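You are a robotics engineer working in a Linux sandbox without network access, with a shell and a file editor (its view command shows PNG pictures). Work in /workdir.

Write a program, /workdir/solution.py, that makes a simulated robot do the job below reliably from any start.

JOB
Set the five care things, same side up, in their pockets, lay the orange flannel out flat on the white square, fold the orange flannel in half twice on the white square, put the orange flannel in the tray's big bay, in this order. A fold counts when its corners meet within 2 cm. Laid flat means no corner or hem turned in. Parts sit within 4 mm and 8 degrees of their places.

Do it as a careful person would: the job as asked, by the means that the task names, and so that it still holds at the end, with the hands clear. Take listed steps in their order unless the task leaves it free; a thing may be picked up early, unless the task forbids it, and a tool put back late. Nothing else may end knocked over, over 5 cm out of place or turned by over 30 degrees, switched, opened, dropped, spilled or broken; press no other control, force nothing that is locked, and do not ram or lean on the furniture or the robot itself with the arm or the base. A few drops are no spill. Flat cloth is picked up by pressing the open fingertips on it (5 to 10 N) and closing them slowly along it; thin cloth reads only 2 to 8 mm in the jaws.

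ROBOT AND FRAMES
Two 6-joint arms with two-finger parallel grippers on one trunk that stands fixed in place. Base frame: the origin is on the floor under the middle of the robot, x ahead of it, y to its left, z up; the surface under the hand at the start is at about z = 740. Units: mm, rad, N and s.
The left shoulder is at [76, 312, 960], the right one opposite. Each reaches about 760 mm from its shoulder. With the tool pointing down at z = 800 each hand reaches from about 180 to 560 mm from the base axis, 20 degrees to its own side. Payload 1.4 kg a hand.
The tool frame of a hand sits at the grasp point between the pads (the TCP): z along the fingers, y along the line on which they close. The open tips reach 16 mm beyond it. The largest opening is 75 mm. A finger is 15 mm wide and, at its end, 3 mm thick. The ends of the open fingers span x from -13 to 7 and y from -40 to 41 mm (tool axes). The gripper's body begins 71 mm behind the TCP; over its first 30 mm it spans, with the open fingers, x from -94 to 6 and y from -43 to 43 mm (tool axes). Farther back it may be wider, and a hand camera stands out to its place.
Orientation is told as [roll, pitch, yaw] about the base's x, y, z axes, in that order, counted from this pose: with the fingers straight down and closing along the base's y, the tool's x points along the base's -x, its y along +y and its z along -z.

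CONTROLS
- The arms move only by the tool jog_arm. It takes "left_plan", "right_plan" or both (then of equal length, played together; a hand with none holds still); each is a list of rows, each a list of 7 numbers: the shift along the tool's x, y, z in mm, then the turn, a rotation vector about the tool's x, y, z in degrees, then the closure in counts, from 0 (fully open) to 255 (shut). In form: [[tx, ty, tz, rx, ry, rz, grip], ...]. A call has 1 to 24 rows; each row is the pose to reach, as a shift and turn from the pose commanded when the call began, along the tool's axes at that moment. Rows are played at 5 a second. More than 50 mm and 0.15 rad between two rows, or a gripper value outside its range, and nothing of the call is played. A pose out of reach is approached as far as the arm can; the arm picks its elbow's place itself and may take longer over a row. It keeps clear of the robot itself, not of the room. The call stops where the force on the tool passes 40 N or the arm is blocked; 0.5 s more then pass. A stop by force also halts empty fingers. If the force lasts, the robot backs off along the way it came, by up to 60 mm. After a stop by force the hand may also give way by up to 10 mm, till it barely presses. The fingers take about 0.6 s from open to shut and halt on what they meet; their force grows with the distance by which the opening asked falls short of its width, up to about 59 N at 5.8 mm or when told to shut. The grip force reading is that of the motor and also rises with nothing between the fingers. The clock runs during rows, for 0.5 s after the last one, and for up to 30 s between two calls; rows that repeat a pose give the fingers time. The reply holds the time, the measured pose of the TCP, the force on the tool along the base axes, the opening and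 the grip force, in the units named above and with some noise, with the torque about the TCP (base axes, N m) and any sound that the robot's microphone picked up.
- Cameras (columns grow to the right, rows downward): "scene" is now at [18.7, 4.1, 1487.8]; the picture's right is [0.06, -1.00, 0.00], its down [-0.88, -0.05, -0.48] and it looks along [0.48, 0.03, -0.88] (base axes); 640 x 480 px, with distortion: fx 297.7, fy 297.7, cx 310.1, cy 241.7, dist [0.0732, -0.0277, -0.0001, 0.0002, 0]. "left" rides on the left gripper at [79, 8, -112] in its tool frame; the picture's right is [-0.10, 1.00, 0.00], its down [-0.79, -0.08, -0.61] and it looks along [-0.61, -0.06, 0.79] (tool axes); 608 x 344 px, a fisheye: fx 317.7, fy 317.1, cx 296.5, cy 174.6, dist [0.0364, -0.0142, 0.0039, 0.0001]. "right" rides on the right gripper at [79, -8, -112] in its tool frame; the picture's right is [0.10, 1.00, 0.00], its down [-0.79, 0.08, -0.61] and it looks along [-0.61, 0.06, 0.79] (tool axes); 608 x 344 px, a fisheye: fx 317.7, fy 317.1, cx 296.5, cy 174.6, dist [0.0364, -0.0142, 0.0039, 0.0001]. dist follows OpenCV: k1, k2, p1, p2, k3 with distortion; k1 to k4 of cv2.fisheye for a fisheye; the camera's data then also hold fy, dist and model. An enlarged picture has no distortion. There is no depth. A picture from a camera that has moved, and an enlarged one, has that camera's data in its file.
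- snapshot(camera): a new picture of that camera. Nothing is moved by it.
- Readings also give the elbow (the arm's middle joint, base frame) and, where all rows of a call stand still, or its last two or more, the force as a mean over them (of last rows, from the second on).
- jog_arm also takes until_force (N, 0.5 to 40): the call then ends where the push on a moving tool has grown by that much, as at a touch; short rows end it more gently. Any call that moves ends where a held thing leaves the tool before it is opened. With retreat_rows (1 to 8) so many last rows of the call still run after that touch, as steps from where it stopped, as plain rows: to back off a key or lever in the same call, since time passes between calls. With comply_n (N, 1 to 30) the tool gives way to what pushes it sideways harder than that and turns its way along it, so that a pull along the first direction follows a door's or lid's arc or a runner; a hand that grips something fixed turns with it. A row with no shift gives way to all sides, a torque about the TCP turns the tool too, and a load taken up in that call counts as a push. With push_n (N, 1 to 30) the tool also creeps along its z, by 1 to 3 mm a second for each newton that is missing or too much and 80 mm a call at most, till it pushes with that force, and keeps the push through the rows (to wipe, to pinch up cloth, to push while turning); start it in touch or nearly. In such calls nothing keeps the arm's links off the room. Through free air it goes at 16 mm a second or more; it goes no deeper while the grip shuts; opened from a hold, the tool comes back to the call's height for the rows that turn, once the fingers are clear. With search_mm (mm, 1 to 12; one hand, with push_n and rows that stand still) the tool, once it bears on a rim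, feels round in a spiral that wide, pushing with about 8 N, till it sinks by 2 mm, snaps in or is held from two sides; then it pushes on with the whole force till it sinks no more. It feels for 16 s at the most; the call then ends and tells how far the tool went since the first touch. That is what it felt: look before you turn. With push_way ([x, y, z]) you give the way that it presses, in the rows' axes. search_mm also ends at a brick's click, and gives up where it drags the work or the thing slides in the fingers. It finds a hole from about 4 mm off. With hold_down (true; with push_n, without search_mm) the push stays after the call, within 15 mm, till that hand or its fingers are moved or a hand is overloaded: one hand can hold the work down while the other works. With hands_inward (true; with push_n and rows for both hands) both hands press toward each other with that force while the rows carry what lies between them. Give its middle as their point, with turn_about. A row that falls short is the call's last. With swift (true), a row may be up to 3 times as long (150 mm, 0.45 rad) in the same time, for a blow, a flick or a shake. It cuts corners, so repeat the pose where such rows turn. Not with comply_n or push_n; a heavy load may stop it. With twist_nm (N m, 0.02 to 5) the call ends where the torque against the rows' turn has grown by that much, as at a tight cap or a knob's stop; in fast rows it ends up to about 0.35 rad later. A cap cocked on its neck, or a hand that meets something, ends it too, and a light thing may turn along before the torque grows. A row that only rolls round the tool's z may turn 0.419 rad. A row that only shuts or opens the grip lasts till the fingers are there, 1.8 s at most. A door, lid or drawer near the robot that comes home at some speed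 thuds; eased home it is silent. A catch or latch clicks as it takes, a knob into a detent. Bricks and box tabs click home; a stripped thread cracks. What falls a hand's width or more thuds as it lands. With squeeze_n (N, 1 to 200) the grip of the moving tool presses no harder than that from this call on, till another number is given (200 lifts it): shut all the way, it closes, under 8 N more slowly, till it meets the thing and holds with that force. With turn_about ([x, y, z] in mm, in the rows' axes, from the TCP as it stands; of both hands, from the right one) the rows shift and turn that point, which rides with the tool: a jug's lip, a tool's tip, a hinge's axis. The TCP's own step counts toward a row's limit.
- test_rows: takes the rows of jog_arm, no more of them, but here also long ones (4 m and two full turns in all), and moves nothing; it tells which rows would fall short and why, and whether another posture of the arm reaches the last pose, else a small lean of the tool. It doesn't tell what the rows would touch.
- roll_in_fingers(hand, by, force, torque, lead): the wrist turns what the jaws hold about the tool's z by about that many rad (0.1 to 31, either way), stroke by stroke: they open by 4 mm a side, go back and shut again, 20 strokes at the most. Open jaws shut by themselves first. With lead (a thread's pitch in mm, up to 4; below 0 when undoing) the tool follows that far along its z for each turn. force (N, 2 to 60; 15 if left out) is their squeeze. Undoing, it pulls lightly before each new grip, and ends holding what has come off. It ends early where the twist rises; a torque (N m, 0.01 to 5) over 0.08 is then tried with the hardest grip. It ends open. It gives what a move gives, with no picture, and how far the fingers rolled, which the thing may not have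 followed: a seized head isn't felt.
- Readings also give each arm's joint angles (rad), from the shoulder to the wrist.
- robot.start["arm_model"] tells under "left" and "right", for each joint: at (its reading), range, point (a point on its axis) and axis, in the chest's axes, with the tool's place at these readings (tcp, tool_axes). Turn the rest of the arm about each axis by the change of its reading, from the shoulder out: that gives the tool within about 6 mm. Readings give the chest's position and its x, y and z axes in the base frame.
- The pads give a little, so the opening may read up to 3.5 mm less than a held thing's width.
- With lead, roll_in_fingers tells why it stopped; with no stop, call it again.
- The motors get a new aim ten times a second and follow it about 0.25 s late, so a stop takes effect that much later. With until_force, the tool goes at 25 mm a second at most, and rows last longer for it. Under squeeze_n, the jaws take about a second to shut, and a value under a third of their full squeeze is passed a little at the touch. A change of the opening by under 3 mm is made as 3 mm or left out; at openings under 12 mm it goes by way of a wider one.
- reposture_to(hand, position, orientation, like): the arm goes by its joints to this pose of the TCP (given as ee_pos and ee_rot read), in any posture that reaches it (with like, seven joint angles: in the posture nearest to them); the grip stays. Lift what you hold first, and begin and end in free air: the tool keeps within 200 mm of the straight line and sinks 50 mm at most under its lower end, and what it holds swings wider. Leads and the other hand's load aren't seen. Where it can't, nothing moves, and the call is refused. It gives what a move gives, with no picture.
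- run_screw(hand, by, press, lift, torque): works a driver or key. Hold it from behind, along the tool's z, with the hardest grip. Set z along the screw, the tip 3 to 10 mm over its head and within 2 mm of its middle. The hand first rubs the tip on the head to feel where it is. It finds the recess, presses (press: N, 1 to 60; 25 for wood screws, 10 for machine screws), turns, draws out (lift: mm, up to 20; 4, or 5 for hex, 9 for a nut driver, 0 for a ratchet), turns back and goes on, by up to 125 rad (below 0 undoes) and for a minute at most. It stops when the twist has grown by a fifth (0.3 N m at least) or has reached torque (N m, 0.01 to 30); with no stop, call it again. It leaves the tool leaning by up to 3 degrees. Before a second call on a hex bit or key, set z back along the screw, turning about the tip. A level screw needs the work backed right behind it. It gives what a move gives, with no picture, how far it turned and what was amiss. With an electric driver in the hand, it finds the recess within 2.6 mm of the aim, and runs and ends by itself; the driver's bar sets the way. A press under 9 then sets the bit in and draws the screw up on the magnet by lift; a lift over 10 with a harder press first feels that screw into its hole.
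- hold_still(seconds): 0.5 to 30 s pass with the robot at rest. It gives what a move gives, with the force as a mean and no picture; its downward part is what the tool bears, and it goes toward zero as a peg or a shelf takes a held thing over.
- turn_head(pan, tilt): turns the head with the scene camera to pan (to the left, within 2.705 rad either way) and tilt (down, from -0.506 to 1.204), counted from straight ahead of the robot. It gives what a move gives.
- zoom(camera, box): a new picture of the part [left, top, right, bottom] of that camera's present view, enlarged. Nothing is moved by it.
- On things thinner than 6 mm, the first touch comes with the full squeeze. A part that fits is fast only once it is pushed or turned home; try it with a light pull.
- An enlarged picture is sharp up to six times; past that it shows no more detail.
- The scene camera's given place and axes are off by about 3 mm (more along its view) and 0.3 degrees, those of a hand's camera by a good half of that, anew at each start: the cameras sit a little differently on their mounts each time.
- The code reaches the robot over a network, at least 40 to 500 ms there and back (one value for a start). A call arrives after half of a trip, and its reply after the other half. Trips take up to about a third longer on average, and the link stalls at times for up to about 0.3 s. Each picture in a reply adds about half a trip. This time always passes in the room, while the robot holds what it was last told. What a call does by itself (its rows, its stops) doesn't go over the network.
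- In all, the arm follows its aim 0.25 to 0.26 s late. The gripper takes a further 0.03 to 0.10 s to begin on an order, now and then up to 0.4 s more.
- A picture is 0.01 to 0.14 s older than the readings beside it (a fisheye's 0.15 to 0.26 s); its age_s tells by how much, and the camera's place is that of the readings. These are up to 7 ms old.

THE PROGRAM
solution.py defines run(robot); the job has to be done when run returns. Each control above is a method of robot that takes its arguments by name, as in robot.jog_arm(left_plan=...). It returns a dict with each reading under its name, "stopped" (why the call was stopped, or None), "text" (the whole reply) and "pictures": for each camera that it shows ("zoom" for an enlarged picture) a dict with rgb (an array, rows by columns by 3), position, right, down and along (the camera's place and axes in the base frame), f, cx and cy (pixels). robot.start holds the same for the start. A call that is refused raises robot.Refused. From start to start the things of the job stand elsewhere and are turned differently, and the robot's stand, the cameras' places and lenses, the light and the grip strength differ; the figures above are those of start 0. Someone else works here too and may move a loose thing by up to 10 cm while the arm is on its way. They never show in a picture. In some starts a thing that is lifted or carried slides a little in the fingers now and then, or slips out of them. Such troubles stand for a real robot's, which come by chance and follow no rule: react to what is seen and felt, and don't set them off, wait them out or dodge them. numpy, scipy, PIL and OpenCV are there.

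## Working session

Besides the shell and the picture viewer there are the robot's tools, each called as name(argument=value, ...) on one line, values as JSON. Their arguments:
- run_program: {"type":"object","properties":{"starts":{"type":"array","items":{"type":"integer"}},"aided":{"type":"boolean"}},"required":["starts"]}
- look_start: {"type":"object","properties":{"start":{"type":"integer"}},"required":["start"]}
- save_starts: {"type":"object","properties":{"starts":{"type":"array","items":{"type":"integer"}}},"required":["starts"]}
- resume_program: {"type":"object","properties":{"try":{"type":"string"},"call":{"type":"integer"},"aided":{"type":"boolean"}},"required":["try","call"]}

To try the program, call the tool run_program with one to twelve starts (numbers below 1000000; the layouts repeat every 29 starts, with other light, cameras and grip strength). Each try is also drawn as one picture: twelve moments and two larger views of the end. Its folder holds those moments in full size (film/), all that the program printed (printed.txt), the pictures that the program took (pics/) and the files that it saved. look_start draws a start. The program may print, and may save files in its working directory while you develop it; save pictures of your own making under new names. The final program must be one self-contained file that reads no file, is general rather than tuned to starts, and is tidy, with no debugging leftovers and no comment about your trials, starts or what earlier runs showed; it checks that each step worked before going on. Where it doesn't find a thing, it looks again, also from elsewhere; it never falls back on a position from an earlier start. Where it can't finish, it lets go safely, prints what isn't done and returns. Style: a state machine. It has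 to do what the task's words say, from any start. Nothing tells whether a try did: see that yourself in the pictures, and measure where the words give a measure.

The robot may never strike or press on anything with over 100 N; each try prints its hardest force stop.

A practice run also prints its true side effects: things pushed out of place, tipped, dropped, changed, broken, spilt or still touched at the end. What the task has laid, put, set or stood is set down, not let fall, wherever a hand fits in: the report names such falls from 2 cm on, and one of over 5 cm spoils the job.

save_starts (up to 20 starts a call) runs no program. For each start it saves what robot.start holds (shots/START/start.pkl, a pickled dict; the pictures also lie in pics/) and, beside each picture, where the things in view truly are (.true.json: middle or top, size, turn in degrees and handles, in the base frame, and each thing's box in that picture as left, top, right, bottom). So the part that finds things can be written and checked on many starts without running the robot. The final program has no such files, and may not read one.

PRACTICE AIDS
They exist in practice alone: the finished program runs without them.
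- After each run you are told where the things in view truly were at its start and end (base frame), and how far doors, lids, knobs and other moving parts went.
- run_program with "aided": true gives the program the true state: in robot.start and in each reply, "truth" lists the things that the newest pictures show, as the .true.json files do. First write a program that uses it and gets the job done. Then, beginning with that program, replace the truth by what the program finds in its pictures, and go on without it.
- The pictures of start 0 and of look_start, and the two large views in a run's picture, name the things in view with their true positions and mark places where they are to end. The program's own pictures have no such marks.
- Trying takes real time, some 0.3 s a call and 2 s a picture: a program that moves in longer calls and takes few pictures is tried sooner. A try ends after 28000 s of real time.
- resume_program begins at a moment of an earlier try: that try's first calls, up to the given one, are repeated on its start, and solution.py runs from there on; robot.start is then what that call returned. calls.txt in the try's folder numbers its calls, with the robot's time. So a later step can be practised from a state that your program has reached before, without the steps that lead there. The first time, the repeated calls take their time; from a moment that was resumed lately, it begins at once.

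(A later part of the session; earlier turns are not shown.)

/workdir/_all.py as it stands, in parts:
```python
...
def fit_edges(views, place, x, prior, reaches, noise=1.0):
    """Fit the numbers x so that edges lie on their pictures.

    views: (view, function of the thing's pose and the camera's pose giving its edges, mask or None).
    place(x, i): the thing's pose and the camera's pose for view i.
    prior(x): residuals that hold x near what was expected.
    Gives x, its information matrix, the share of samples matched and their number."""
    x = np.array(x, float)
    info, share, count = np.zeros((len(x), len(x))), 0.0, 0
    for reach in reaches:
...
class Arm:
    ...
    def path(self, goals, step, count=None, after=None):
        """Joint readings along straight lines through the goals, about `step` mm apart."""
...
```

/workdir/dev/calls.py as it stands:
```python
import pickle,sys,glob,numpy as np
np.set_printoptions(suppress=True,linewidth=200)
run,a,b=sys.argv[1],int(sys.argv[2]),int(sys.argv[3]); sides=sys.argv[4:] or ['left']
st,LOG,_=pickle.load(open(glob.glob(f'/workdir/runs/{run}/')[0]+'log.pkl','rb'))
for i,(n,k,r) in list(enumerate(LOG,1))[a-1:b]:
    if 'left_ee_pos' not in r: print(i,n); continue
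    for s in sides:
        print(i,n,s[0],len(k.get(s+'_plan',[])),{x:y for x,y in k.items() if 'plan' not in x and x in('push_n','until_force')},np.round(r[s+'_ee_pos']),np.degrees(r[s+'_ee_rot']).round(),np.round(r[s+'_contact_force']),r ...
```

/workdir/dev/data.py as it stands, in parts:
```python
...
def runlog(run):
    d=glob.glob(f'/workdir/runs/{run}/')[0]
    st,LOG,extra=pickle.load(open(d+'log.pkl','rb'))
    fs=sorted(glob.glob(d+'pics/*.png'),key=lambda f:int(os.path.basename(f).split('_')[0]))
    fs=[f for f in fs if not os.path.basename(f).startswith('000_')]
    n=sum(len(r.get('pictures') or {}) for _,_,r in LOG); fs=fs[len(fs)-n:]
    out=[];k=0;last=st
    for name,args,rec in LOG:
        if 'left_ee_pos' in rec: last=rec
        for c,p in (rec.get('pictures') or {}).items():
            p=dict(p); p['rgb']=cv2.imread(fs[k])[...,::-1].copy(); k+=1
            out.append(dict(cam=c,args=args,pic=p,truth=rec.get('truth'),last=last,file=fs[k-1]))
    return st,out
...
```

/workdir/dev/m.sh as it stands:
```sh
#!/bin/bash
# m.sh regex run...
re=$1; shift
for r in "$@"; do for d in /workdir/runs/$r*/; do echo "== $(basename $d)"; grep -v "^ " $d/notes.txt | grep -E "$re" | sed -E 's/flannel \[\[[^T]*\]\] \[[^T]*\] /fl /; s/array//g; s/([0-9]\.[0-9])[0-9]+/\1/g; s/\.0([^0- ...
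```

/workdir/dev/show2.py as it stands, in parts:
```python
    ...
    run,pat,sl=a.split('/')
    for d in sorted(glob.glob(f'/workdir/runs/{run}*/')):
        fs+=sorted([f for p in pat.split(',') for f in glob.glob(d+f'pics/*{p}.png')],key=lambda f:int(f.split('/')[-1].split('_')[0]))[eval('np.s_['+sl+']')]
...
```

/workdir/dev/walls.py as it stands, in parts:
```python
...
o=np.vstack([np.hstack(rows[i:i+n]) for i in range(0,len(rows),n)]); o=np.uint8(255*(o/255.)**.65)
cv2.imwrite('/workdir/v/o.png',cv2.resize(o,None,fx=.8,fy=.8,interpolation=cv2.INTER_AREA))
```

```bash
cd /workdir; cat runs/148*/printed.txt; dev/m.sh 'STATE (sp|fold|stow|check|fin|rec|stop)|TROUBLE|STUCK|flannel|opening|gathered|uneven|flaps|held|towed|out of|Error|beneath|shut' 148
```

```text
Trouble: the wax tin is not where it was.
Trouble: the wax tin is not in the jaws.
Trouble: the flannel was not pinched up evenly.
Trouble: a row fell short.
Trouble: a layer of the flannel was missed.
Trouble: the flannel's hems did not rise.
The job is done.
== 148_start128
[0] STATE find 0.0
[64] TROUBLE the wax tin is not where it was
[127] TROUBLE the wax tin is not in the jaws
[247] fl 182 
[247] STATE spread 503.6
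[261] fl 249 
[261] STATE spread 544.1
[274] fl 251 
[274] STATE spread 577.5
[274] STATE fold_once 577.5
[283] pinched 13.4 14.3 stopped in row 11 (right hand): the held thing left the tool; the commanded pose is now the measured one
[286] pinched 9.4 10.5 stopped in row 1 (right hand): the held thing left the tool; the commanded pose is now the measured one
[290] shut right 2.1 54.3
[291] shut left 2.3 44.7
[293] uneven 0 [np.float64(109.6),np.float64(109.7)] 2.1
[294] uneven -14.7 [np.float64(101.7),np.float64(86.9)] 2.3
[299] TROUBLE the flannel was not pinched up evenly
[299] STATE recover 625.3
[305] fl 242 
[305] STATE spread 636.5
[319] fl 251 
[319] STATE spread 674.5
[319] STATE fold_once 674.5
[328] pinched 6.5 6.5 stopped in row 12 (right hand): the held thing left the tool; the commanded pose is now the measured one
[332] shut right 2.1 55
[333] shut left 2.1 54.9
[335] uneven -0.2 [np.float64(108.8),np.float64(108.5)] 2.1
[336] uneven -2.6 [np.float64(104.1),np.float64(101.4)] 2.1
[348] fl 177 
[348] STATE fold_again 743.0
[362] fl 179 
[362] STATE fold_again 784.2
[365] TROUBLE a row fell short
[365] STATE recover 797.5
[375] fl 179 
[375] STATE fold_again 814.1
[382] gathered 47.2 [497.4,97.5,740.6] [2.8,2.8,8.6]
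[386] opening 2 8.8 [-14,-14,-14,-14,-14,-14,-14,-14,7,8.5,10,7.5,5.5,4.5,2.5,1.5,0.5,-0.5,-1] 12.6
[392] shut right 1.9 44.6
[395] fl 177 
[400] shut left 1.9 58.2
[401] flaps 124.1 5.7 [26.4,14.1] true [[-515,23],[-515,23],[-515,23],[-515,23]]
[403] beneath 0 1.7
[406] held [1.9,-1,4.8] [-2.1,5.4,-2] [0.1,1.3,13.1] [2.3,-0.5,7.8]
[415] fl 126 
[415] STATE stow 907.9
[426] gathered 46.4 [314.1,59.1,741.4] [-3.7,2.2,9.3]
[430] opening 14 8 [-0.5,0,0,0,0.5,0.5,0.5,0.5,0.5,0.5,1.5,3,6,11.5,9.5,5.5,5.5,-14,-14] 18.1
[436] shut right 3.4 59.3
[440] beneath 0.7 3.4
[440] TROUBLE a layer of the flannel was missed
[440] STATE recover 960.4
[446] fl 127 
[446] STATE stow 972.5
[454] gathered 46.4 [308.2,58.9,741.6] [-3.4,3.5,9.4]
[458] opening 14 6.5 [-1,-1,-0.5,0,0.5,1,1.5,2,3,3.5,4.5,5.5,5.5,7,8,7,13.5,-14,16.5] 19.1
[459] gathered 36.8 [313.8,58.9,741.8] [-2.2,1,4.2]
[460] opening 14 5.7 [-1,-0.5,-0.5,0,0.5,1.5,2,2.5,3,3.5,4,4.5,5.5,6.5,5.5,7,-14,-14,17] 15.8
[463] gathered 30.9 [314.2,57.1,741.9] [-2.6,3.7,7.8] stopped in row 6 (left hand): the held thing left the tool; the commanded pose is now the measured one
[464] opening 14 5.9 [-1,-1,-0.5,0,0,1,1.5,2,2.5,3.5,4.5,5,6,6,6,-14,-14,17.5,19] 16.1
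[465] TROUBLE the flannel's hems did not rise
[465] STATE recover 1009.4
[472] fl 123 
[472] STATE stow 1024.8
[480] gathered 46.8 [303.5,52.4,741.3] [-2.9,3.3,9.5]
[484] opening 14 8.3 [-1,-0.5,-0.5,0,0.5,1.5,1.5,2.5,3.5,3.5,4.5,5,6.5,10,11.5,8.5,5,-14,18] 19.3
[490] shut right 3.4 48.6
[494] beneath 0 3.4
[499] towed [14.9,-0.7,5.6] [-1.4,-0.3,4.6]
[504] fl 117 
[504] STATE check_bay 1100.3
[505] out of bay [-6.3,0.2,0]
[514] fl 117 
[514] STATE check_bay 1121.2
[515] out of bay [0,0,0]
[517] STATE finish 1121.2
```

```bash
cd /workdir; ls runs/148*/pics | awk -F_ '$1>440' | tr '\n' ' '; cat > dev/pp.py <<'E'
import sys,glob,pickle,os,cv2,numpy as np
# pp.py run ncols width callnumbers... : pictures of these calls
run,n,W=sys.argv[1],int(sys.argv[2]),int(sys.argv[3]); d=glob.glob(f'/workdir/runs/{run}*/')[0]
st,LOG,_=pickle.load(open(d+'log.pkl','rb'))
fs=[f for f in sorted(glob.glob(d+'pics/*.png'),key=lambda f:int(os.path.basename(f).split('_')[0])) if not os.path.basename(f).startswith('000_')]
calls=[i for i,(nm,k,r) in enumerate(LOG,1) for c in (r.get('pictures') or {})]; fs=fs[len(fs)-len(calls):]
ims=[];H=W*3//4
for a in sys.argv[4:]:
    c=int(a.split(':')[0]); i=max(k for k,x in enumerate(calls) if x<=c); im=cv2.imread(fs[i])
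    if im.shape[1]==608 and ':' not in a: im=im[60:270,160:440]
    k=min(W/im.shape[1],H/im.shape[0]); im=cv2.resize(im,None,fx=k,fy=k,interpolation=cv2.INTER_AREA if k<1 else cv2.INTER_CUBIC)[:H,:W]
    im=np.clip(255*(im/255.)**0.8,0,255).astype(np.uint8); o=np.zeros((H,W,3),np.uint8); o[:im.shape[0],:im.shape[1]]=im
    cv2.putText(o,f'{calls[i]} '+os.path.basename(fs[i])[:-4],(4,14),0,.45,(0,255,255),1); ims.append(o)
while len(ims)%n: ims.append(ims[0]*0)
cv2.imwrite('/workdir/v/o.png',np.vstack([np.hstack(ims[i:i+n]) for i in range(0,len(ims),n)]))
E
python3 dev/pp.py 148 4 400 375 386 395 403 415 430 440 446 458 464 472 484 494 504 514
```

```text
448_right.json 448_right.png 460_scene.json 460_scene.png 461_zoom.json 461_zoom.png 462_zoom.json 462_zoom.png 465_left.json 465_left.png 476_right.json 476_right.png 487_right.json 487_right.png 492_scene.json 492_scene.png 493_zoom.json 493_zoom.png 494_zoom.json 494_zoom.png 497_left.json 497_left.png 505_right.json 505_right.png 507_right.json 507_right.png 511_right.json 511_right.png 519_scene.json 519_scene.png 520_zoom.json 520_zoom.png 521_zoom.json 521_zoom.png 524_left.json 524_left.png 532_right.json 532_right.png 542_right.json 542_right.png 552_scene.json 552_scene.png 553_zoom.json 553_zoom.png 554_zoom.json 554_zoom.png 562_scene.json 562_scene.png 563_zoom.json 563_zoom.png 564_zoom.json 564_zoom.png 565_scene.json 565_scene.png 566_zoom.json 566_zoom.png 
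```

View /workdir/v/o.png

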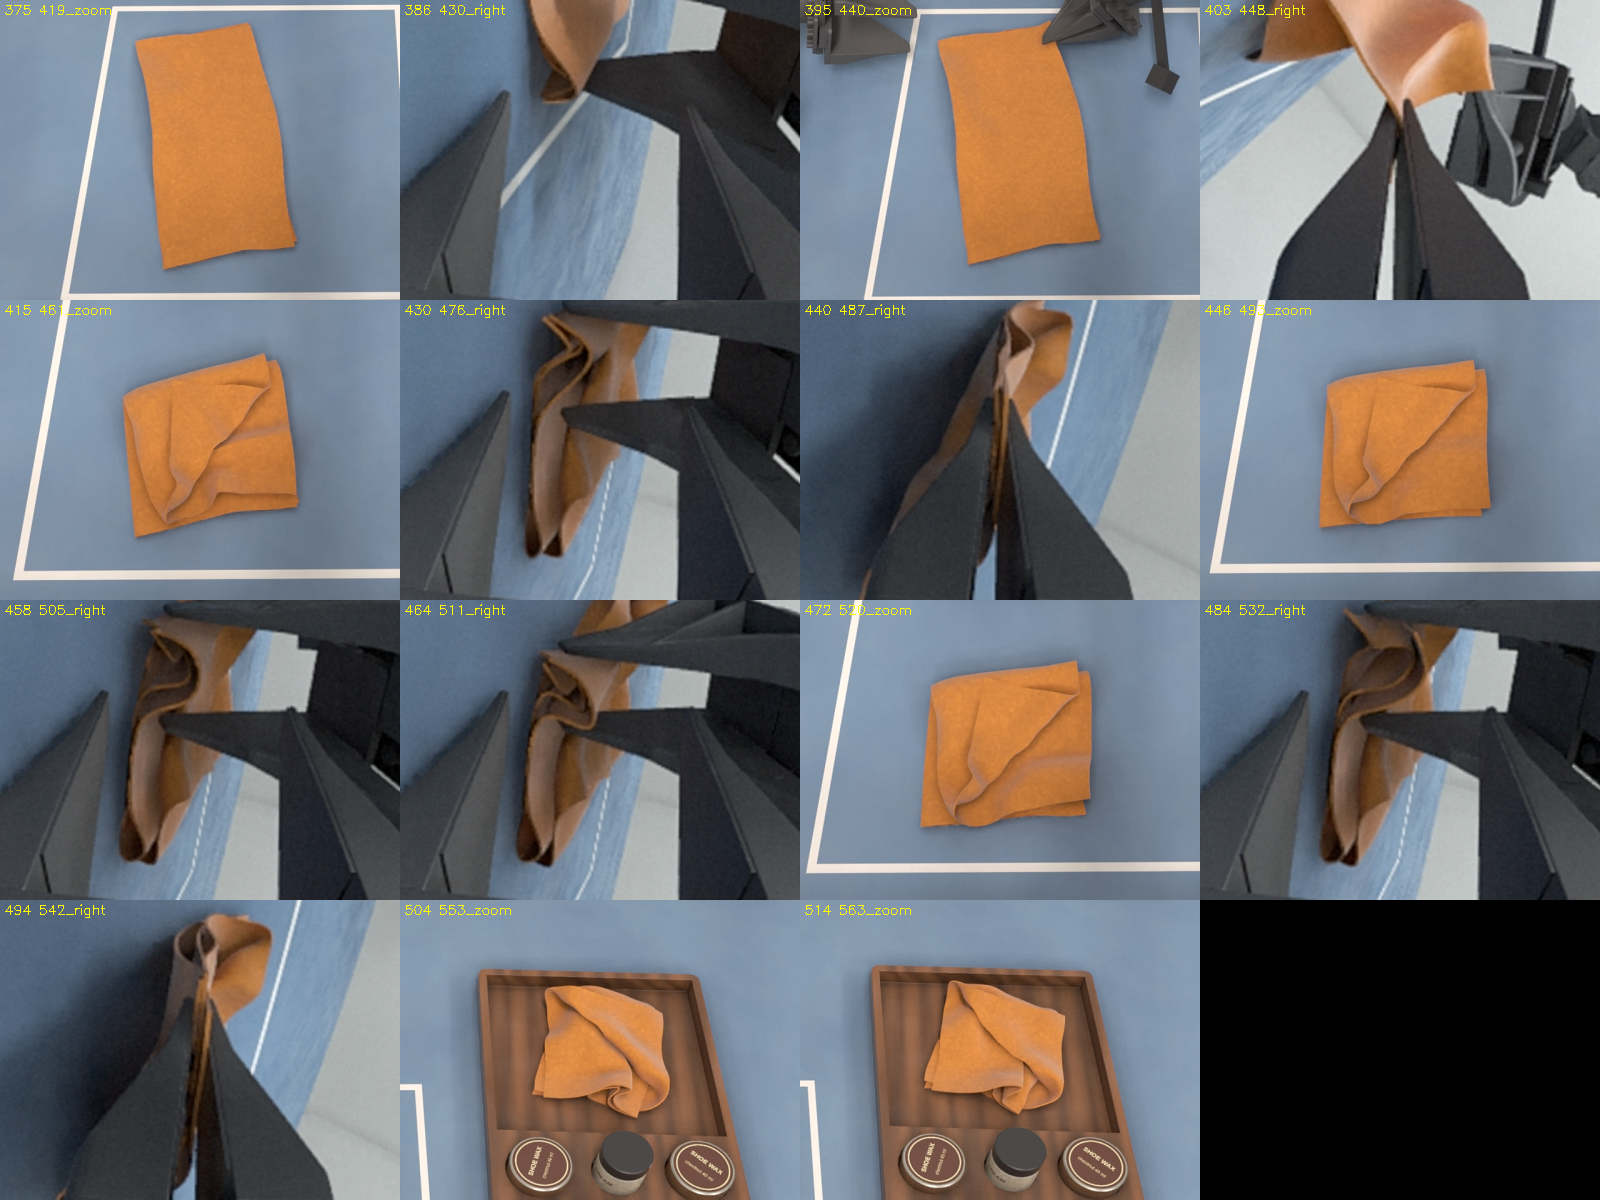

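```bash
cd /workdir; python3 - <<'E'
import cv2,numpy as np,glob
d='runs/148_start128/pics/'
def c(f,box,k):
    im=cv2.imread(d+f)[box[1]:box[3],box[0]:box[2]]; im=cv2.resize(im,(800,600),interpolation=cv2.INTER_CUBIC); return np.clip(255*(im/255.)**0.7,0,255).astype(np.uint8)
print(cv2.imread(d+'440_zoom.png').shape)
a=c('430_right.png',(200,50,360,170),5); b=c('448_right.png',(200,40,400,190),4)
z=cv2.imread(d+'440_zoom.png'); H,W=z.shape[:2]; e=c('440_zoom.png',(int(W*.45),0,int(W*.85),int(H*.4)),1)
f=c('461_zoom.png',(int(W*.2),int(H*.1),int(W*.9),int(H*.85)),1)
cv2.imwrite('v/o.png',np.vstack([np.hstack([a,b]),np.hstack([e,f])]))
E
grep -A30 "^\[375\]" runs/148*/notes.txt | cut -c1-200; python3 dev/calls.py 148_start128 363 365 left right; python3 - <<'E'
import pickle
st,LOG,_=pickle.load(open('/workdir/runs/148_start128/log.pkl','rb'))
print(LOG[364][2]['text'][:400]); print([l for l in LOG[364][2]['text'].split('\n') if 'reach' in l])
E
```

```text
(480, 640, 3)
[375] flannel [[285.0, 29.0], [533.0, 87.0], [509.0, 208.0], [259.0, 150.0]] [-2, 129, -4, 128, 70, 76] 179 
[375] STATE fold_again 814.1
[378] sight left [2.35, 1.97, 0.7] [-0.31, 0.08, -0.3] 0.64 583
[380] pressed None (array([-1.56273993, -0.43312697,  0.27173275]), array([-1.72,  0.94,  3.05]))
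[380] borne [-1.72, 0.94, 3.05] [0.07, -0.16, 0.1]
[381] borne [-5.0, 3.2, 9.3] [0.05, -0.24, 0.13]
[382] gathered 47.2 [497.48, 97.55, 740.61] [2.8, 2.8, 8.6] None
[385] pressed None (array([-0.97683124,  0.26066892,  5.28938187]), array([-2.87, -2.52,  3.49]))
[386] opening 2.0 8.82 [-14.0, -14.0, -14.0, -14.0, -14.0, -14.0, -14.0, -14.0, 7.0, 8.5, 10.0, 7.5, 5.5, 4.5, 2.5, 1.5, 0.5, -0.5, -1.0] 12.66
[387] slid None 5.36 0.15 -3.31 [-0.97, -4.49, 4.66]
[388] slid None 5.36 0.13 -1.51 [-2.2, -4.16, 3.91]
[390] slid None 5.36 -1.84 3.7 [-5.33, -7.3, 4.34]
[392] shut right 1.9 44.6 None
[395] flannel [[290.0, 28.0], [539.0, 89.0], [513.0, 209.0], [267.0, 149.0]] [-4, 129, -2, 128, 69, 77] 177 
[397] pressed None (array([ 0.30859924, -0.87475256, -2.51420367]), array([-2.21, -0.32,  2.37]))
[398] slid None -2.6 0.48 -1.23 [1.08, 2.65, 2.22]
[400] shut left 1.9 58.2 None
[401] flaps 124.14 5.7 [26.48, 14.19] true [[-515.0, 23.0], [-515.0, 23.0], [-515.0, 23.0], [-515.0, 23.0]]
[401] page right 0.0 0.0 0
[401] page right 0.0 0.1 0
[401] page left 0.0 0.0 0
[401] page left 0.15 0.9 -0.1
[403] beneath 0.0 1.7
[406] held [1.98, -1.04, 4.81] [-2.16, 5.44, -2.07] [0.13, 1.38, 13.11] [2.34, -0.58, 7.8]
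[407] STATE examine 890.7
[415] flannel [[286.0, 30.0], [417.0, 61.0], [376.0, 174.0], [263.0, 153.0]] [117, 132, 137, 127, 187, 177] 126 
[415] STATE stow 907.9
[415] checkpoint stow 415
[416] tray [517.01, -251.63] 177.56 0.74
[416] tow 0.1 10
[419] sight left [1.52, 3.79, 0.45] [0.11, -0.06, -0.09] 0.71 527
[421] pressed None (array([-1.28823265,  0.92157027,  2.51456896]), array([-0.93,  3.17,  6.48]))
363 jog_arm l 0 {} [230. 564. 956.] [ 1.  0. 34.] [-0.  1. -0.] 4.8 
363 jog_arm r 24 {} [296. 100. 807.] [ 1. -6. 65.] [-0. -0.  1.] 4.4 
364 jog_arm l 0 {} [230. 564. 956.] [ 1.  0. 34.] [ 1.  0. -1.] 4.8 
364 jog_arm r 5 {} [298. 103. 769.] [ 1. -6. 65.] [0. 1. 1.] 4.4 
365 jog_arm l 23 {} [500. 134. 805.] [  1.   0. -44.] [-1.  1.  0.] 4.8 
365 jog_arm r 0 {} [298. 102. 768.] [ 1. -7. 65.] [-0. -0. -0.] 4.4 
time_s: 797.5
left_ee_pos: [499.5, 134.4, 805.3]
left_ee_rot: [0.01, 0.005, -0.776]
left_contact_force: [-0.9, 0.9, 0.3]
left_ft_torque: [-0.01, -0.01, 0.02]
left_opening: 4.8
left_grasp_force: 0.0
left_joint angles: [0.4, 1.138, 0.0, 0.775, 1.232, 1.581, -0.379]
left_elbow: [298.9, 198.9, 1071.0]
left hand out of reach, approached as far as the arm can: row 19 (row 19: the arm would meet the othe
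['left hand out of reach, approached as far as the arm can: row 19 (row 19: the arm would meet the other arm; short by 14.0 mm and 0.0 rad)']
```

View /workdir/v/o.png

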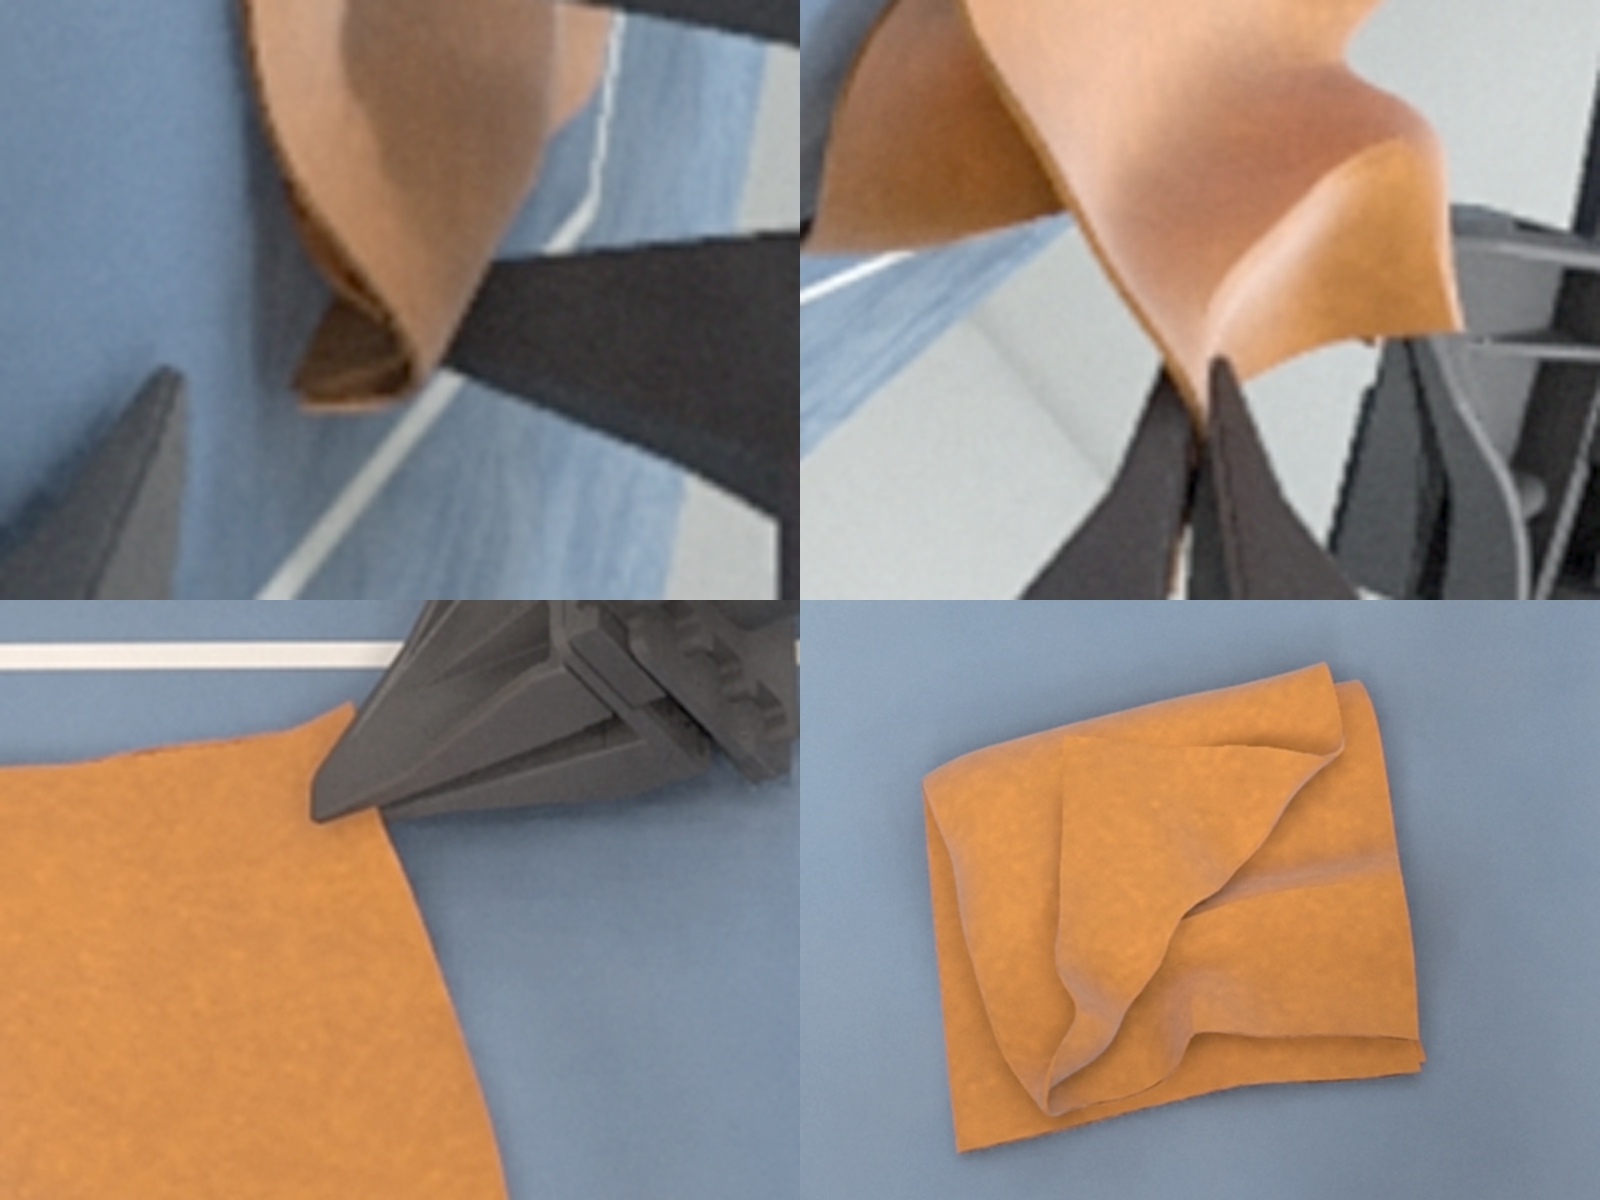

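```bash
cd /workdir; grep -A14 "^\[348\] flannel" runs/148*/notes.txt | cut -c1-170; python3 dev/calls.py 148_start128 349 357 left right | grep -v " 0 {}"; python3 dev/calls.py 148_start128 383 392 right; for r in 141_start3 141_start22 126_start6; do grep -E "shut|beneath" runs/$r/notes.txt | tail -4 | tr '\n' ';'; echo; done; ls -d runs/12[5-9]* runs/13*
```

```text
[348] flannel [[317.0, -31.0], [439.0, -37.0], [436.0, 218.0], [311.0, 224.0]] [130, -3, 127, -3, 80, 65] 177 
[348] STATE fold_again 743.0
[348] checkpoint fold_again 348
[348] swing 0 0 -1.0 -1.0 [392.0, 123.02, 740.0]
[352] pressed None (array([-1.27784817, -0.24090441, -0.82197693]), array([-0.21,  0.06,  3.72])) (array([2.74870459e-04, 1.51561029e-01, 4.27159331e+00]), array([-1.02, 
[355] STATE examine 770.3
[362] flannel [[285.0, 29.0], [533.0, 87.0], [509.0, 208.0], [259.0, 150.0]] [-2, 129, -4, 128, 70, 76] 179 
[362] STATE fold_again 784.2
[362] swing 4 0 -1.0 -1.0 [392.0, 123.02, 740.0]
[365] TROUBLE a row fell short
[365] STATE recover 797.5
[368] STATE examine 801.0
[375] flannel [[285.0, 29.0], [533.0, 87.0], [509.0, 208.0], [259.0, 150.0]] [-2, 129, -4, 128, 70, 76] 179 
[375] STATE fold_again 814.1
[378] sight left [2.35, 1.97, 0.7] [-0.31, 0.08, -0.3] 0.64 583
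349 jog_arm l 20 {} [382. 193. 771.] [ 1. -0. 18.] [ 1. -0.  2.] 4.8 
350 jog_arm r 24 {} [376.   1. 769.] [ 1. -1. 89.] [0. 0. 1.] 4.4 
351 jog_arm r 2 {} [377.   1. 768.] [ 1. -1. 89.] [-0. -0.  1.] 4.4 
352 jog_arm l 12 {'push_n': 5} [381. 193. 756.] [ 1. -0. 18.] [-2.  1.  9.] 4.8 
352 jog_arm r 12 {'push_n': 5} [378.   0. 758.] [ 1. -1. 89.] [1. 2. 7.] 4.4 
353 jog_arm l 24 {'push_n': 5} [477. 160. 758.] [  1.   2. -32.] [-3.  3.  7.] 4.8 
353 jog_arm r 24 {'push_n': 5} [302.  66. 760.] [-1.  1. 40.] [-0. -4.  7.] 4.2 
354 jog_arm l 14 {'push_n': 5} [516. 128. 764.] [  3.  -1. -54.] [-0.  2.  0.] 4.8 stopped in row 14 (right hand): the arm was blocked (forearm on the other arm); the commanded pose is now the measured one
354 jog_arm r 14 {'push_n': 5} [293. 108. 762.] [-3.  3. 16.] [ 1. -2. 10.] 4.2 stopped in row 14 (right hand): the arm was blocked (forearm on the other arm); the commanded pose is now the measured one
355 jog_arm l 6 {} [518. 126. 825.] [  3.  -2. -54.] [-8.  4.  1.] 4.8 
355 jog_arm r 6 {} [292. 100. 800.] [-5.  4. 15.] [-3. -7. -5.] 4.4 
356 jog_arm l 18 {} [230. 561. 950.] [ 2.  1. 33.] [1. 1. 0.] 4.8 
383 jog_arm r 24 {} [514.  49. 807.] [72.  1.  2.] [-2. -1.  1.] 57.8 
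384 jog_arm r 4 {} [514.  49. 789.] [72.  0.  2.] [-3. -2.  0.] 57.8 
385 jog_arm r 8 {'push_n': 2} [515.  50. 780.] [73.  0.  3.] [ 0. -2.  4.] 57.5 
386 snapshot
387 jog_arm r 9 {'push_n': 2} [510.  58. 780.] [73. -2.  2.] [-1. -4.  3.] 57.8 
388 jog_arm r 8 {'push_n': 2} [504.  78. 780.] [73. -1.  2.] [-3. -6.  3.] 57.8 
389 jog_arm r 0 {} [504.  79. 780.] [73. -1.  2.] [-2. -3.  4.] 57.8 
390 jog_arm r 6 {'push_n': 2} [511.  87. 780.] [74. -0.  3.] [-5. -7.  5.] 57.5 
391 jog_arm r 9 {} [512.  84. 760.] [64. -0.  2.] [-3. -2.  2.] 7.1 
392 jog_arm r 3 {} [511.  83. 759.] [64. -0.  2.] [-3. -1.  2.] 1.9 
[426] beneath 0.0 2.5;[460] shut right 2.7 43.3 None;[479] shut right 3.2 46.9 None;[483] beneath 0.23 3.1;
[341] shut left 2.4 40.0 None;[414] shut right 2.4 48.5 None;[422] shut left 2.4 49.9 None;[425] beneath 0.0 2.4;
[33] shut right 2.4 54.7 None;[45] shut left 2.4 44.4 None;[50] beneath 0.0 2.4 -3.44;
runs/125_start6
runs/126_start6
runs/127_start6
runs/128_start6
runs/129_start6
runs/130_start6
runs/131_start6
runs/132_start6
runs/133_start6
runs/134_start6
runs/135_start6
runs/136_start6
runs/137_start6
runs/138_start6
runs/139_start6
```

```bash
cd /workdir && wc -l src/*.py && cat src/n_second.py
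```

```text
   119 src/a_geom.py
    79 src/b_kin.py
   174 src/c_edges.py
   122 src/d_shapes.py
   309 src/e_arm.py
   186 src/f_scene.py
   372 src/g_plan.py
   123 src/h_survey.py
   174 src/i_hands.py
   213 src/j_porter.py
   103 src/k_flannel.py
   142 src/l_scoop.py
   251 src/m_folder.py
   258 src/n_second.py
   210 src/z_main.py
  2835 total
class HemWork(ClothWork):
    """Clamps hems that lie on each other at the flannel's right side, near a corner.

    GAPS: the openings through which the left hand gathers them, BACK from their edge; THICK: how high they lie when
    pressed; DOOR and FLAP: how far from the corner they rise and are held; LEAST: the jaws' reading that shows them
    to be caught."""

    GAPS, BACK, THICK, DOOR, FLAP, LEAST = (68, 48, 39, 31), 25.0, 1.9, 17.0, 20.0, 1.85

    def bear_down(self, way, force=13.0):
        """Press the left hand's fingertips down, and a little along the way, since they lean against it."""
        arm = self.left
        for give in (0.1, 0.16, 0.25, 0.35):
            note('borne', arm.force, arm.torque)  #D
            if arm.force[2] > force - 4:
                break
            arm.play([shifted(arm.aim, (way * 0.9 - UP) * give * (force - arm.force[2]))] * 2)

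    def gather(self, gap, outward):
        """Close the left hand's fingers by the outward one alone, which stays on the table and pushes the flannel's edge."""
        arm = self.left
        for _ in range(3):
            gaps, tip = np.linspace(arm.opening, gap, 6)[[1, 2, 3, 4, 5, 5]], apply(arm.aim, TIP)
            moves = [[*(outward * (g - arm.opening) / 2), *(across(outward) * self.THICK * (1 / g - 1 / arm.opening))] for g in gaps]
            stopped = arm.play([nudged(arm.aim, move, tip) for move in moves], [counts(g) for g in gaps])
            note('gathered', arm.opening, arm.tip, arm.force, stopped)  #D
            if not stopped or arm.opening < gap + 3:
                break

    def straddle(self, edge, way, outward, outside):
        """Set the left hand's open fingertips down, the one on the flannel and the other so far outside its edge."""
        arm, point = self.left, edge + outward * (outside - self.GAPS[0] / 2)
        tool = nudged(fingertips(point, 0, angle_of(-way), 0.65), [0, 0, 0, *(across(outward) * self.THICK / self.GAPS[0])], point)
        arm.grip = counts(self.GAPS[0])
        self.hands.travel({arm: shifted(tool, UP * 30)}, 4)
        self.hands.sight(arm, arm.picture(), rough=True)
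        self.hands.press({arm: tool}, 3)

    def clamp_hems(self, flannel, corner, outside):
        """The left hand, with one finger so far outside the corner, pushes the hems up into an arch. The right one
        slides a finger in, and along toward the corner."""
        left, way = self.left, across(flannel.along)
        outward, corner = unit(flannel.along * Flannel.CORNERS[corner, 0]), flannel.corners[corner]
        hem = flannel.reach_from(corner - outward * self.DOOR, -way)
        edge = flannel.reach_from(hem + way * self.BACK, outward)
        scoop = Scoop.find(self.table, self.right, hem, way)
        if scoop is None:
            raise Trouble("the flannel is out of reach")
        self.straddle(edge, way, outward, outside)
        for gap in self.GAPS[1:]:
            self.bear_down(way)
            self.gather(gap, outward)
            hem = level(left.tip) - way * self.BACK
            if gap == self.GAPS[1]:
                scoop.touch_down(self.hands, hem + outward * 8 - scoop.way * 20)
            door, height = scoop.opening_in(hem + outward * 5)
            if height > 7:
                scoop.enter(door, self.BACK - 9)
                break
        self.hands.lift_off([left], 45)
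        if height <= 7:
            raise Trouble("the flannel's hems did not rise")
        if FILM: tipshot(scoop.arm, 60)  #D
        scoop.slide(level(scoop.tip) + outward * max(0.0, (corner - scoop.tip) @ outward - self.FLAP) + way * 8)
        if not scoop.clamp(self.LEAST):
            raise Trouble("the flannel's hems were not caught")
        if FILM: tipshot(scoop.arm, 60)  #D
        return scoop


class SecondFold(HemWork):
    """Clamps both far corners of the doubled flannel and turns that end over, like a page, onto the near end."""

    def best_places(self):
        """Places on the square for the doubled flannel, first those at which the hands have most room."""
        middle = self.table.square[:3, 3]
        places = [level([np.clip(392, middle[0] - 35, middle[0] + 35), middle[1] + aside]) for aside in range(-45, 90, 10)]

        def awkwardness(place):
            scoops = [Scoop.find(self.table, self.right, place + [108, aside, 0], toward(math.pi / 2), [0]) for aside in (-58, -70)]
            return math.inf if None in scoops else scoops[1].dip + abs(place[1] - 125) / 1000

        return sorted(places, key=awkwardness)

    def lies_ready(self, flannel, spare):
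        """Whether it lies lengthwise, with room for the right hand at its hems."""
        corners = flannel.corners
        length = corners[1:3].mean(0) - corners[[0, 3]].mean(0)
        return (np.linalg.norm(length) > flannel.SIDE - 16 - spare and abs(angle_of(length)) < 0.13 + spare / 100
                and np.linalg.norm(flannel.middle - self.best_places()[0]) < 25 + spare)

    def turn_strip(self, flannel):
        """Draw both ends round and apart till it lies lengthwise, with the hems toward the right hand."""
        corners = flannel.corners
        length = max(corners[2:].mean(0) - corners[:2].mean(0), corners[1:3].mean(0) - corners[[0, 3]].mean(0), key=np.linalg.norm)
        holds = flannel.middle + np.outer([1, -1], length / 2 - unit(length) * 26)
        self.swing(holds, flannel.middle, self.best_places(), -angle_of(length) * 1.03,
                   2 + max(0.0, flannel.SIDE - np.linalg.norm(length)) / 2)

    def clamp_crease(self, flannel, along):
        """The left hand clamps the crease near the far corner. Gives the scoop, and the flannel as it lay before."""
        way = across(along)
        crease = flannel.reach_from(flannel.corners[2] - along * self.FLAP, way)
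        scoop = Scoop.find(self.table, self.left, crease, -way)
        for depth in (18, 24, 30) if scoop else ():
            self.left.grip = counts(scoop.GAPE)
            self.hands.travel({self.left: scoop.pose(crease - scoop.way * 30, 30, opening=scoop.GAPE)}, 1, 45)
            flannel = self.look()
            crease = flannel.reach_from(flannel.corners[2] - along * self.FLAP, way)
            scoop.touch_down(self.hands, crease - scoop.way * 18)
            scoop.slide(crease + scoop.way * depth)
            if scoop.clamp(1.0):
                return scoop, flannel
            self.let_go(self.left)
        raise Trouble("the flannel's crease was not caught")

    def page(self, scoop, start, end):
        """The poses in which a clamp goes over in an arch and turns upside down, as far as the arm allows."""
        arm, radius, tools = scoop.arm, np.linalg.norm(end - start) / 2, []
        options = sorted(itertools.product(np.arange(0, 0.6, 0.05), np.arange(0, 1.4, 0.1), (0, 0.1, -0.1, 0.2, -0.2, 0.3, -0.3)),
                         key=lambda option: np.sum((np.array(option) * [2, 1, 2.5]) ** 2))
        for angle in np.arange(1, 13) / 12 * math.pi:
            reach = radius * (1 - 0.1 * abs(math.sin(2 * angle))) - 6 * math.sin(angle)
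            point = (start + end) / 2 - unit(end - start) * reach * math.cos(angle)
            height = 3 + 1.6 * angle + reach * math.sin(angle)
            for steeper, less, turn in options:
                tool = scoop.rolled(point, height, 0.52 - 0.3 * math.sin(angle) + steeper, arm.sign * (angle - less), turn)
                lowest = apply(tool, hand_points(5, 46))[:, 2].min() - TABLE - scoop.floor
                if lowest > min(height - 6, 14) and hand_is_clear(self.table, arm, tool, 20, 19):
                    tools.append(tool)
                    if angle > 3 or abs(angle - 1.57) < 0.1: note('page', arm.side, steeper, less, turn)  #D
                    break
            else:
                raise Trouble("the flannel is out of reach")
        return tools

    def fold(self, flannel, outside):
        corners, along = flannel.corners, flannel.along
        way, width = across(along), np.linalg.norm(corners[3] - corners[0])
        hems = self.clamp_hems(flannel, 1, outside)
        crease, flannel = self.clamp_crease(flannel, along)
        flaps = [(corners[1] - hems.tip) @ along + 3, (flannel.corners[2] - crease.tip) @ along - 6]
        slack = width - 30 - (crease.tip - hems.tip) @ way
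        self.left.move(crease.pose(level(crease.tip) + way * np.clip(slack, 0, 25), 4), step=6, rest=2)
        scoops = [hems, crease]
        starts = [level(scoop.tip) for scoop in scoops]
        note('flaps', width, slack, np.array(flaps), 'true', ((truly() - starts[0]) @ np.array([along, way]).T).round())  #D
        ends = [near + along * flap + way * depth for near, flap, depth in zip(flannel.corners[[0, 3]], flaps, (14, -16))]
        ends[1] = ends[0] + unit(ends[1] - ends[0]) * np.linalg.norm(starts[1] - starts[0])
        pages = [self.page(scoop, start, end) for scoop, start, end in zip(scoops, starts, ends)]
        stations = [{self.right: first, self.left: second} for first, second in zip(*pages)]
        home = {arm: arm.tool for arm in stations[0]}
        try:
            self.carry(stations[:3], 14, 3)
            if hems.leaves_layer():
                raise Trouble("one of the flannel's hems was missed")
        except Trouble:
            self.hands.together({arm: [station[arm] for station in (stations[1], stations[0], home)] for arm in home}, 14, 2)
            raise
        self.carry(stations[3:], 14, 2)
        misses = {arm: apply(tool, TIP) - arm.tip for arm, tool in stations[-1].items()}
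        play(self.hands.link, {arm: ([arm.within_limits(shifted(arm.aim, miss * s)) for s in (0.5, 1, 1, 1)], None) for arm, miss in misses.items()})
        note('held', *misses.values(), *[scoop.arm.tip - end for scoop, end in zip(scoops, ends)])  #D
        if FILM: snap(corners[[0, 3]].mean(0) + along * 50, 120)  #D
        self.let_go(*home)


class Stower(HemWork):
    """Takes the folded flannel by its corners with the right hand, and lays it in the tray's bay."""

    THICK, LEAST = 3.7, 2.4
    LIFT = ((8, 0, 40, 0.6), (35, 0, 90, 0.8), (60, 0, 140, 1.0), (60, 0, 190, 1.0))
    TOW = np.array([(72, 0, 190, 1.0), (72, 0, 150, 1.0), (62, 0, 122, 1.0), (38, 4, 96, 0.9), (10, 14, 66, 0.8),
                    (-17, 28, 38, 0.7), (-31, 37, 19, 0.7), (-37, 42, 11, 0.7)])

    @classmethod
    def tows(cls, table, arm, margin):
        """The ways to lay the hanging flannel in the bay, each as its awkwardness and its poses."""
        for turn, share, quarter in itertools.product((0, 0.15, -0.15, 0.3, -0.3), (1, 0.6), (0, 1, -1)):
            scoop = Scoop(arm, wrap(yaw_of(table.tray), math.pi / 2) + quarter * math.pi / 2 + turn)
            tools = scoop.track(table, level(apply(table.tray, BAY_CENTRE)), cls.TOW * [1, share, 1, 1], margin)
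            if tools:
                dips = np.arcsin([-tool[2, 2] for tool in tools])
                yield np.abs(dips - cls.TOW[:, 3]).sum() + 3 * abs(turn) - share, tools

    @classmethod
    def reaches_bay(cls, table, arm, spare=12.0):
        """Whether the bay will be in reach, with some spare, when all things sit in their pockets."""
        full = copy.copy(table)
        full.tray = shifted(table.tray, toward(arm.bearing(table.tray[:3, 3])) * spare)
        full.things = [Thing(kind, full.pocket_pose(pocket), pocket) for kind in KINDS for pocket in kind.pockets]
        return any(cls.tows(full, arm, 11))

    def way_in(self):
        """The poses that lay the flannel in the bay best."""
        tows = list(self.tows(self.table, self.right, 11)) or list(self.tows(self.table, self.right, 5))
        if not tows:
            raise Trouble("the bay is out of reach")
        note('tow', min(tows, key=lambda tow: tow[0])[0], len(tows))  #D
        return min(tows, key=lambda tow: tow[0])[1]

    def awkwardness(self, corner, along):
        """How hard it is for the right hand to take the flannel up by a corner at this place."""
        scoop = Scoop.find(self.table, self.right, corner + along * self.DOOR, across(along))
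        if scoop is None or not scoop.track(self.table, corner + along * self.DOOR + scoop.way * 22, self.LIFT, 11):
            return math.inf
        return scoop.dip + abs(scoop.heading - angle_of(across(along))) / 2

    def lies_ready(self, flannel, spare):
        return self.awkwardness(flannel.corners[0], flannel.along) < 0.49 + spare

    def draw_near(self, flannel):
        """Draw the flannel under the open left hand to where the right hand has room at its side."""
        middle, turn = flannel.middle, -flannel.turn
        places = sorted((level([x, y]) for x in range(345, 440, 15) for y in range(90, 241, 30)), key=lambda place: np.linalg.norm(place - middle) / 2000
                        + max(self.awkwardness(place + [x, -70, 0], toward(0)) for x in (-75, -50)))
        spins = ([fingertips(middle + (place - middle) * s, 0, flannel.turn + yaw + turn * s) for s in np.linspace(0, 1, 5)]
                 for place in places for yaw in (math.pi / 4, -math.pi / 4))
        spin = next((tools for tools in spins if all(hand_is_clear(self.table, self.left, tool, 75) for tool in tools)), None)
        if spin is None:
            raise Trouble("the flannel is out of reach")
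        self.left.grip = counts(75)
        self.draw_along({self.left: spin}, 8)

    def stow(self, flannel, outside):
        tow = self.way_in()
        scoop = self.clamp_hems(flannel, 0, outside)
        self.hands.park(self.left)
        lift = scoop.track(self.table, level(scoop.tip), self.LIFT, 5)
        if lift is None:
            raise Trouble("the flannel is out of reach")
        self.carry([{self.right: lift[0]}], 10, 3)
        if scoop.leaves_layer():
            raise Trouble("a layer of the flannel was missed")
        self.carry([{self.right: tool} for tool in lift[1:]], 16, 1)
        if FILM: snap(self.right.tip, 120)  #D
        self.carry([{self.right: tow[0]}], 22, 4)
        self.carry([{self.right: tool} for tool in tow[1:4]], 12, 1)
        if FILM: snap(self.right.tip, 140)  #D
        self.carry([{self.right: tool} for tool in tow[4:]], 12, 2)
        note('towed', self.right.tip - apply(tow[-1], TIP), self.right.force)  #D
        if FILM: snap(self.right.tip, 140)  #D
        self.let_go(self.right)

    def out_of_bay(self, flannel):
        """The shift that would bring all of the flannel inside the bay's walls."""
        points = apply(inverse(self.table.tray), flannel.view.on_plane(flannel.pixels, TABLE + BAY_FLOOR + 8)) - BAY_CENTRE
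        beyond = np.maximum(np.array([points.max(0), -points.min(0)])[:, :2] - np.array(BAY_SIZE) / 2, 0)
        return self.table.tray[:3, :2] @ (beyond[1] - beyond[0])

    def nudge(self, flannel, shift):
        """Draw the flannel a little farther into the bay, by its leading side."""
        start = flannel.middle + unit(shift) * 25
        drag = self.stroke(self.right, start, start + shift + unit(shift) * 10)
        if drag is None:
            raise Trouble("the flannel is out of reach")
        drag.tool = shifted(drag.tool, UP * (BAY_FLOOR + 8))
        self.hands.draw([drag], 7)
```

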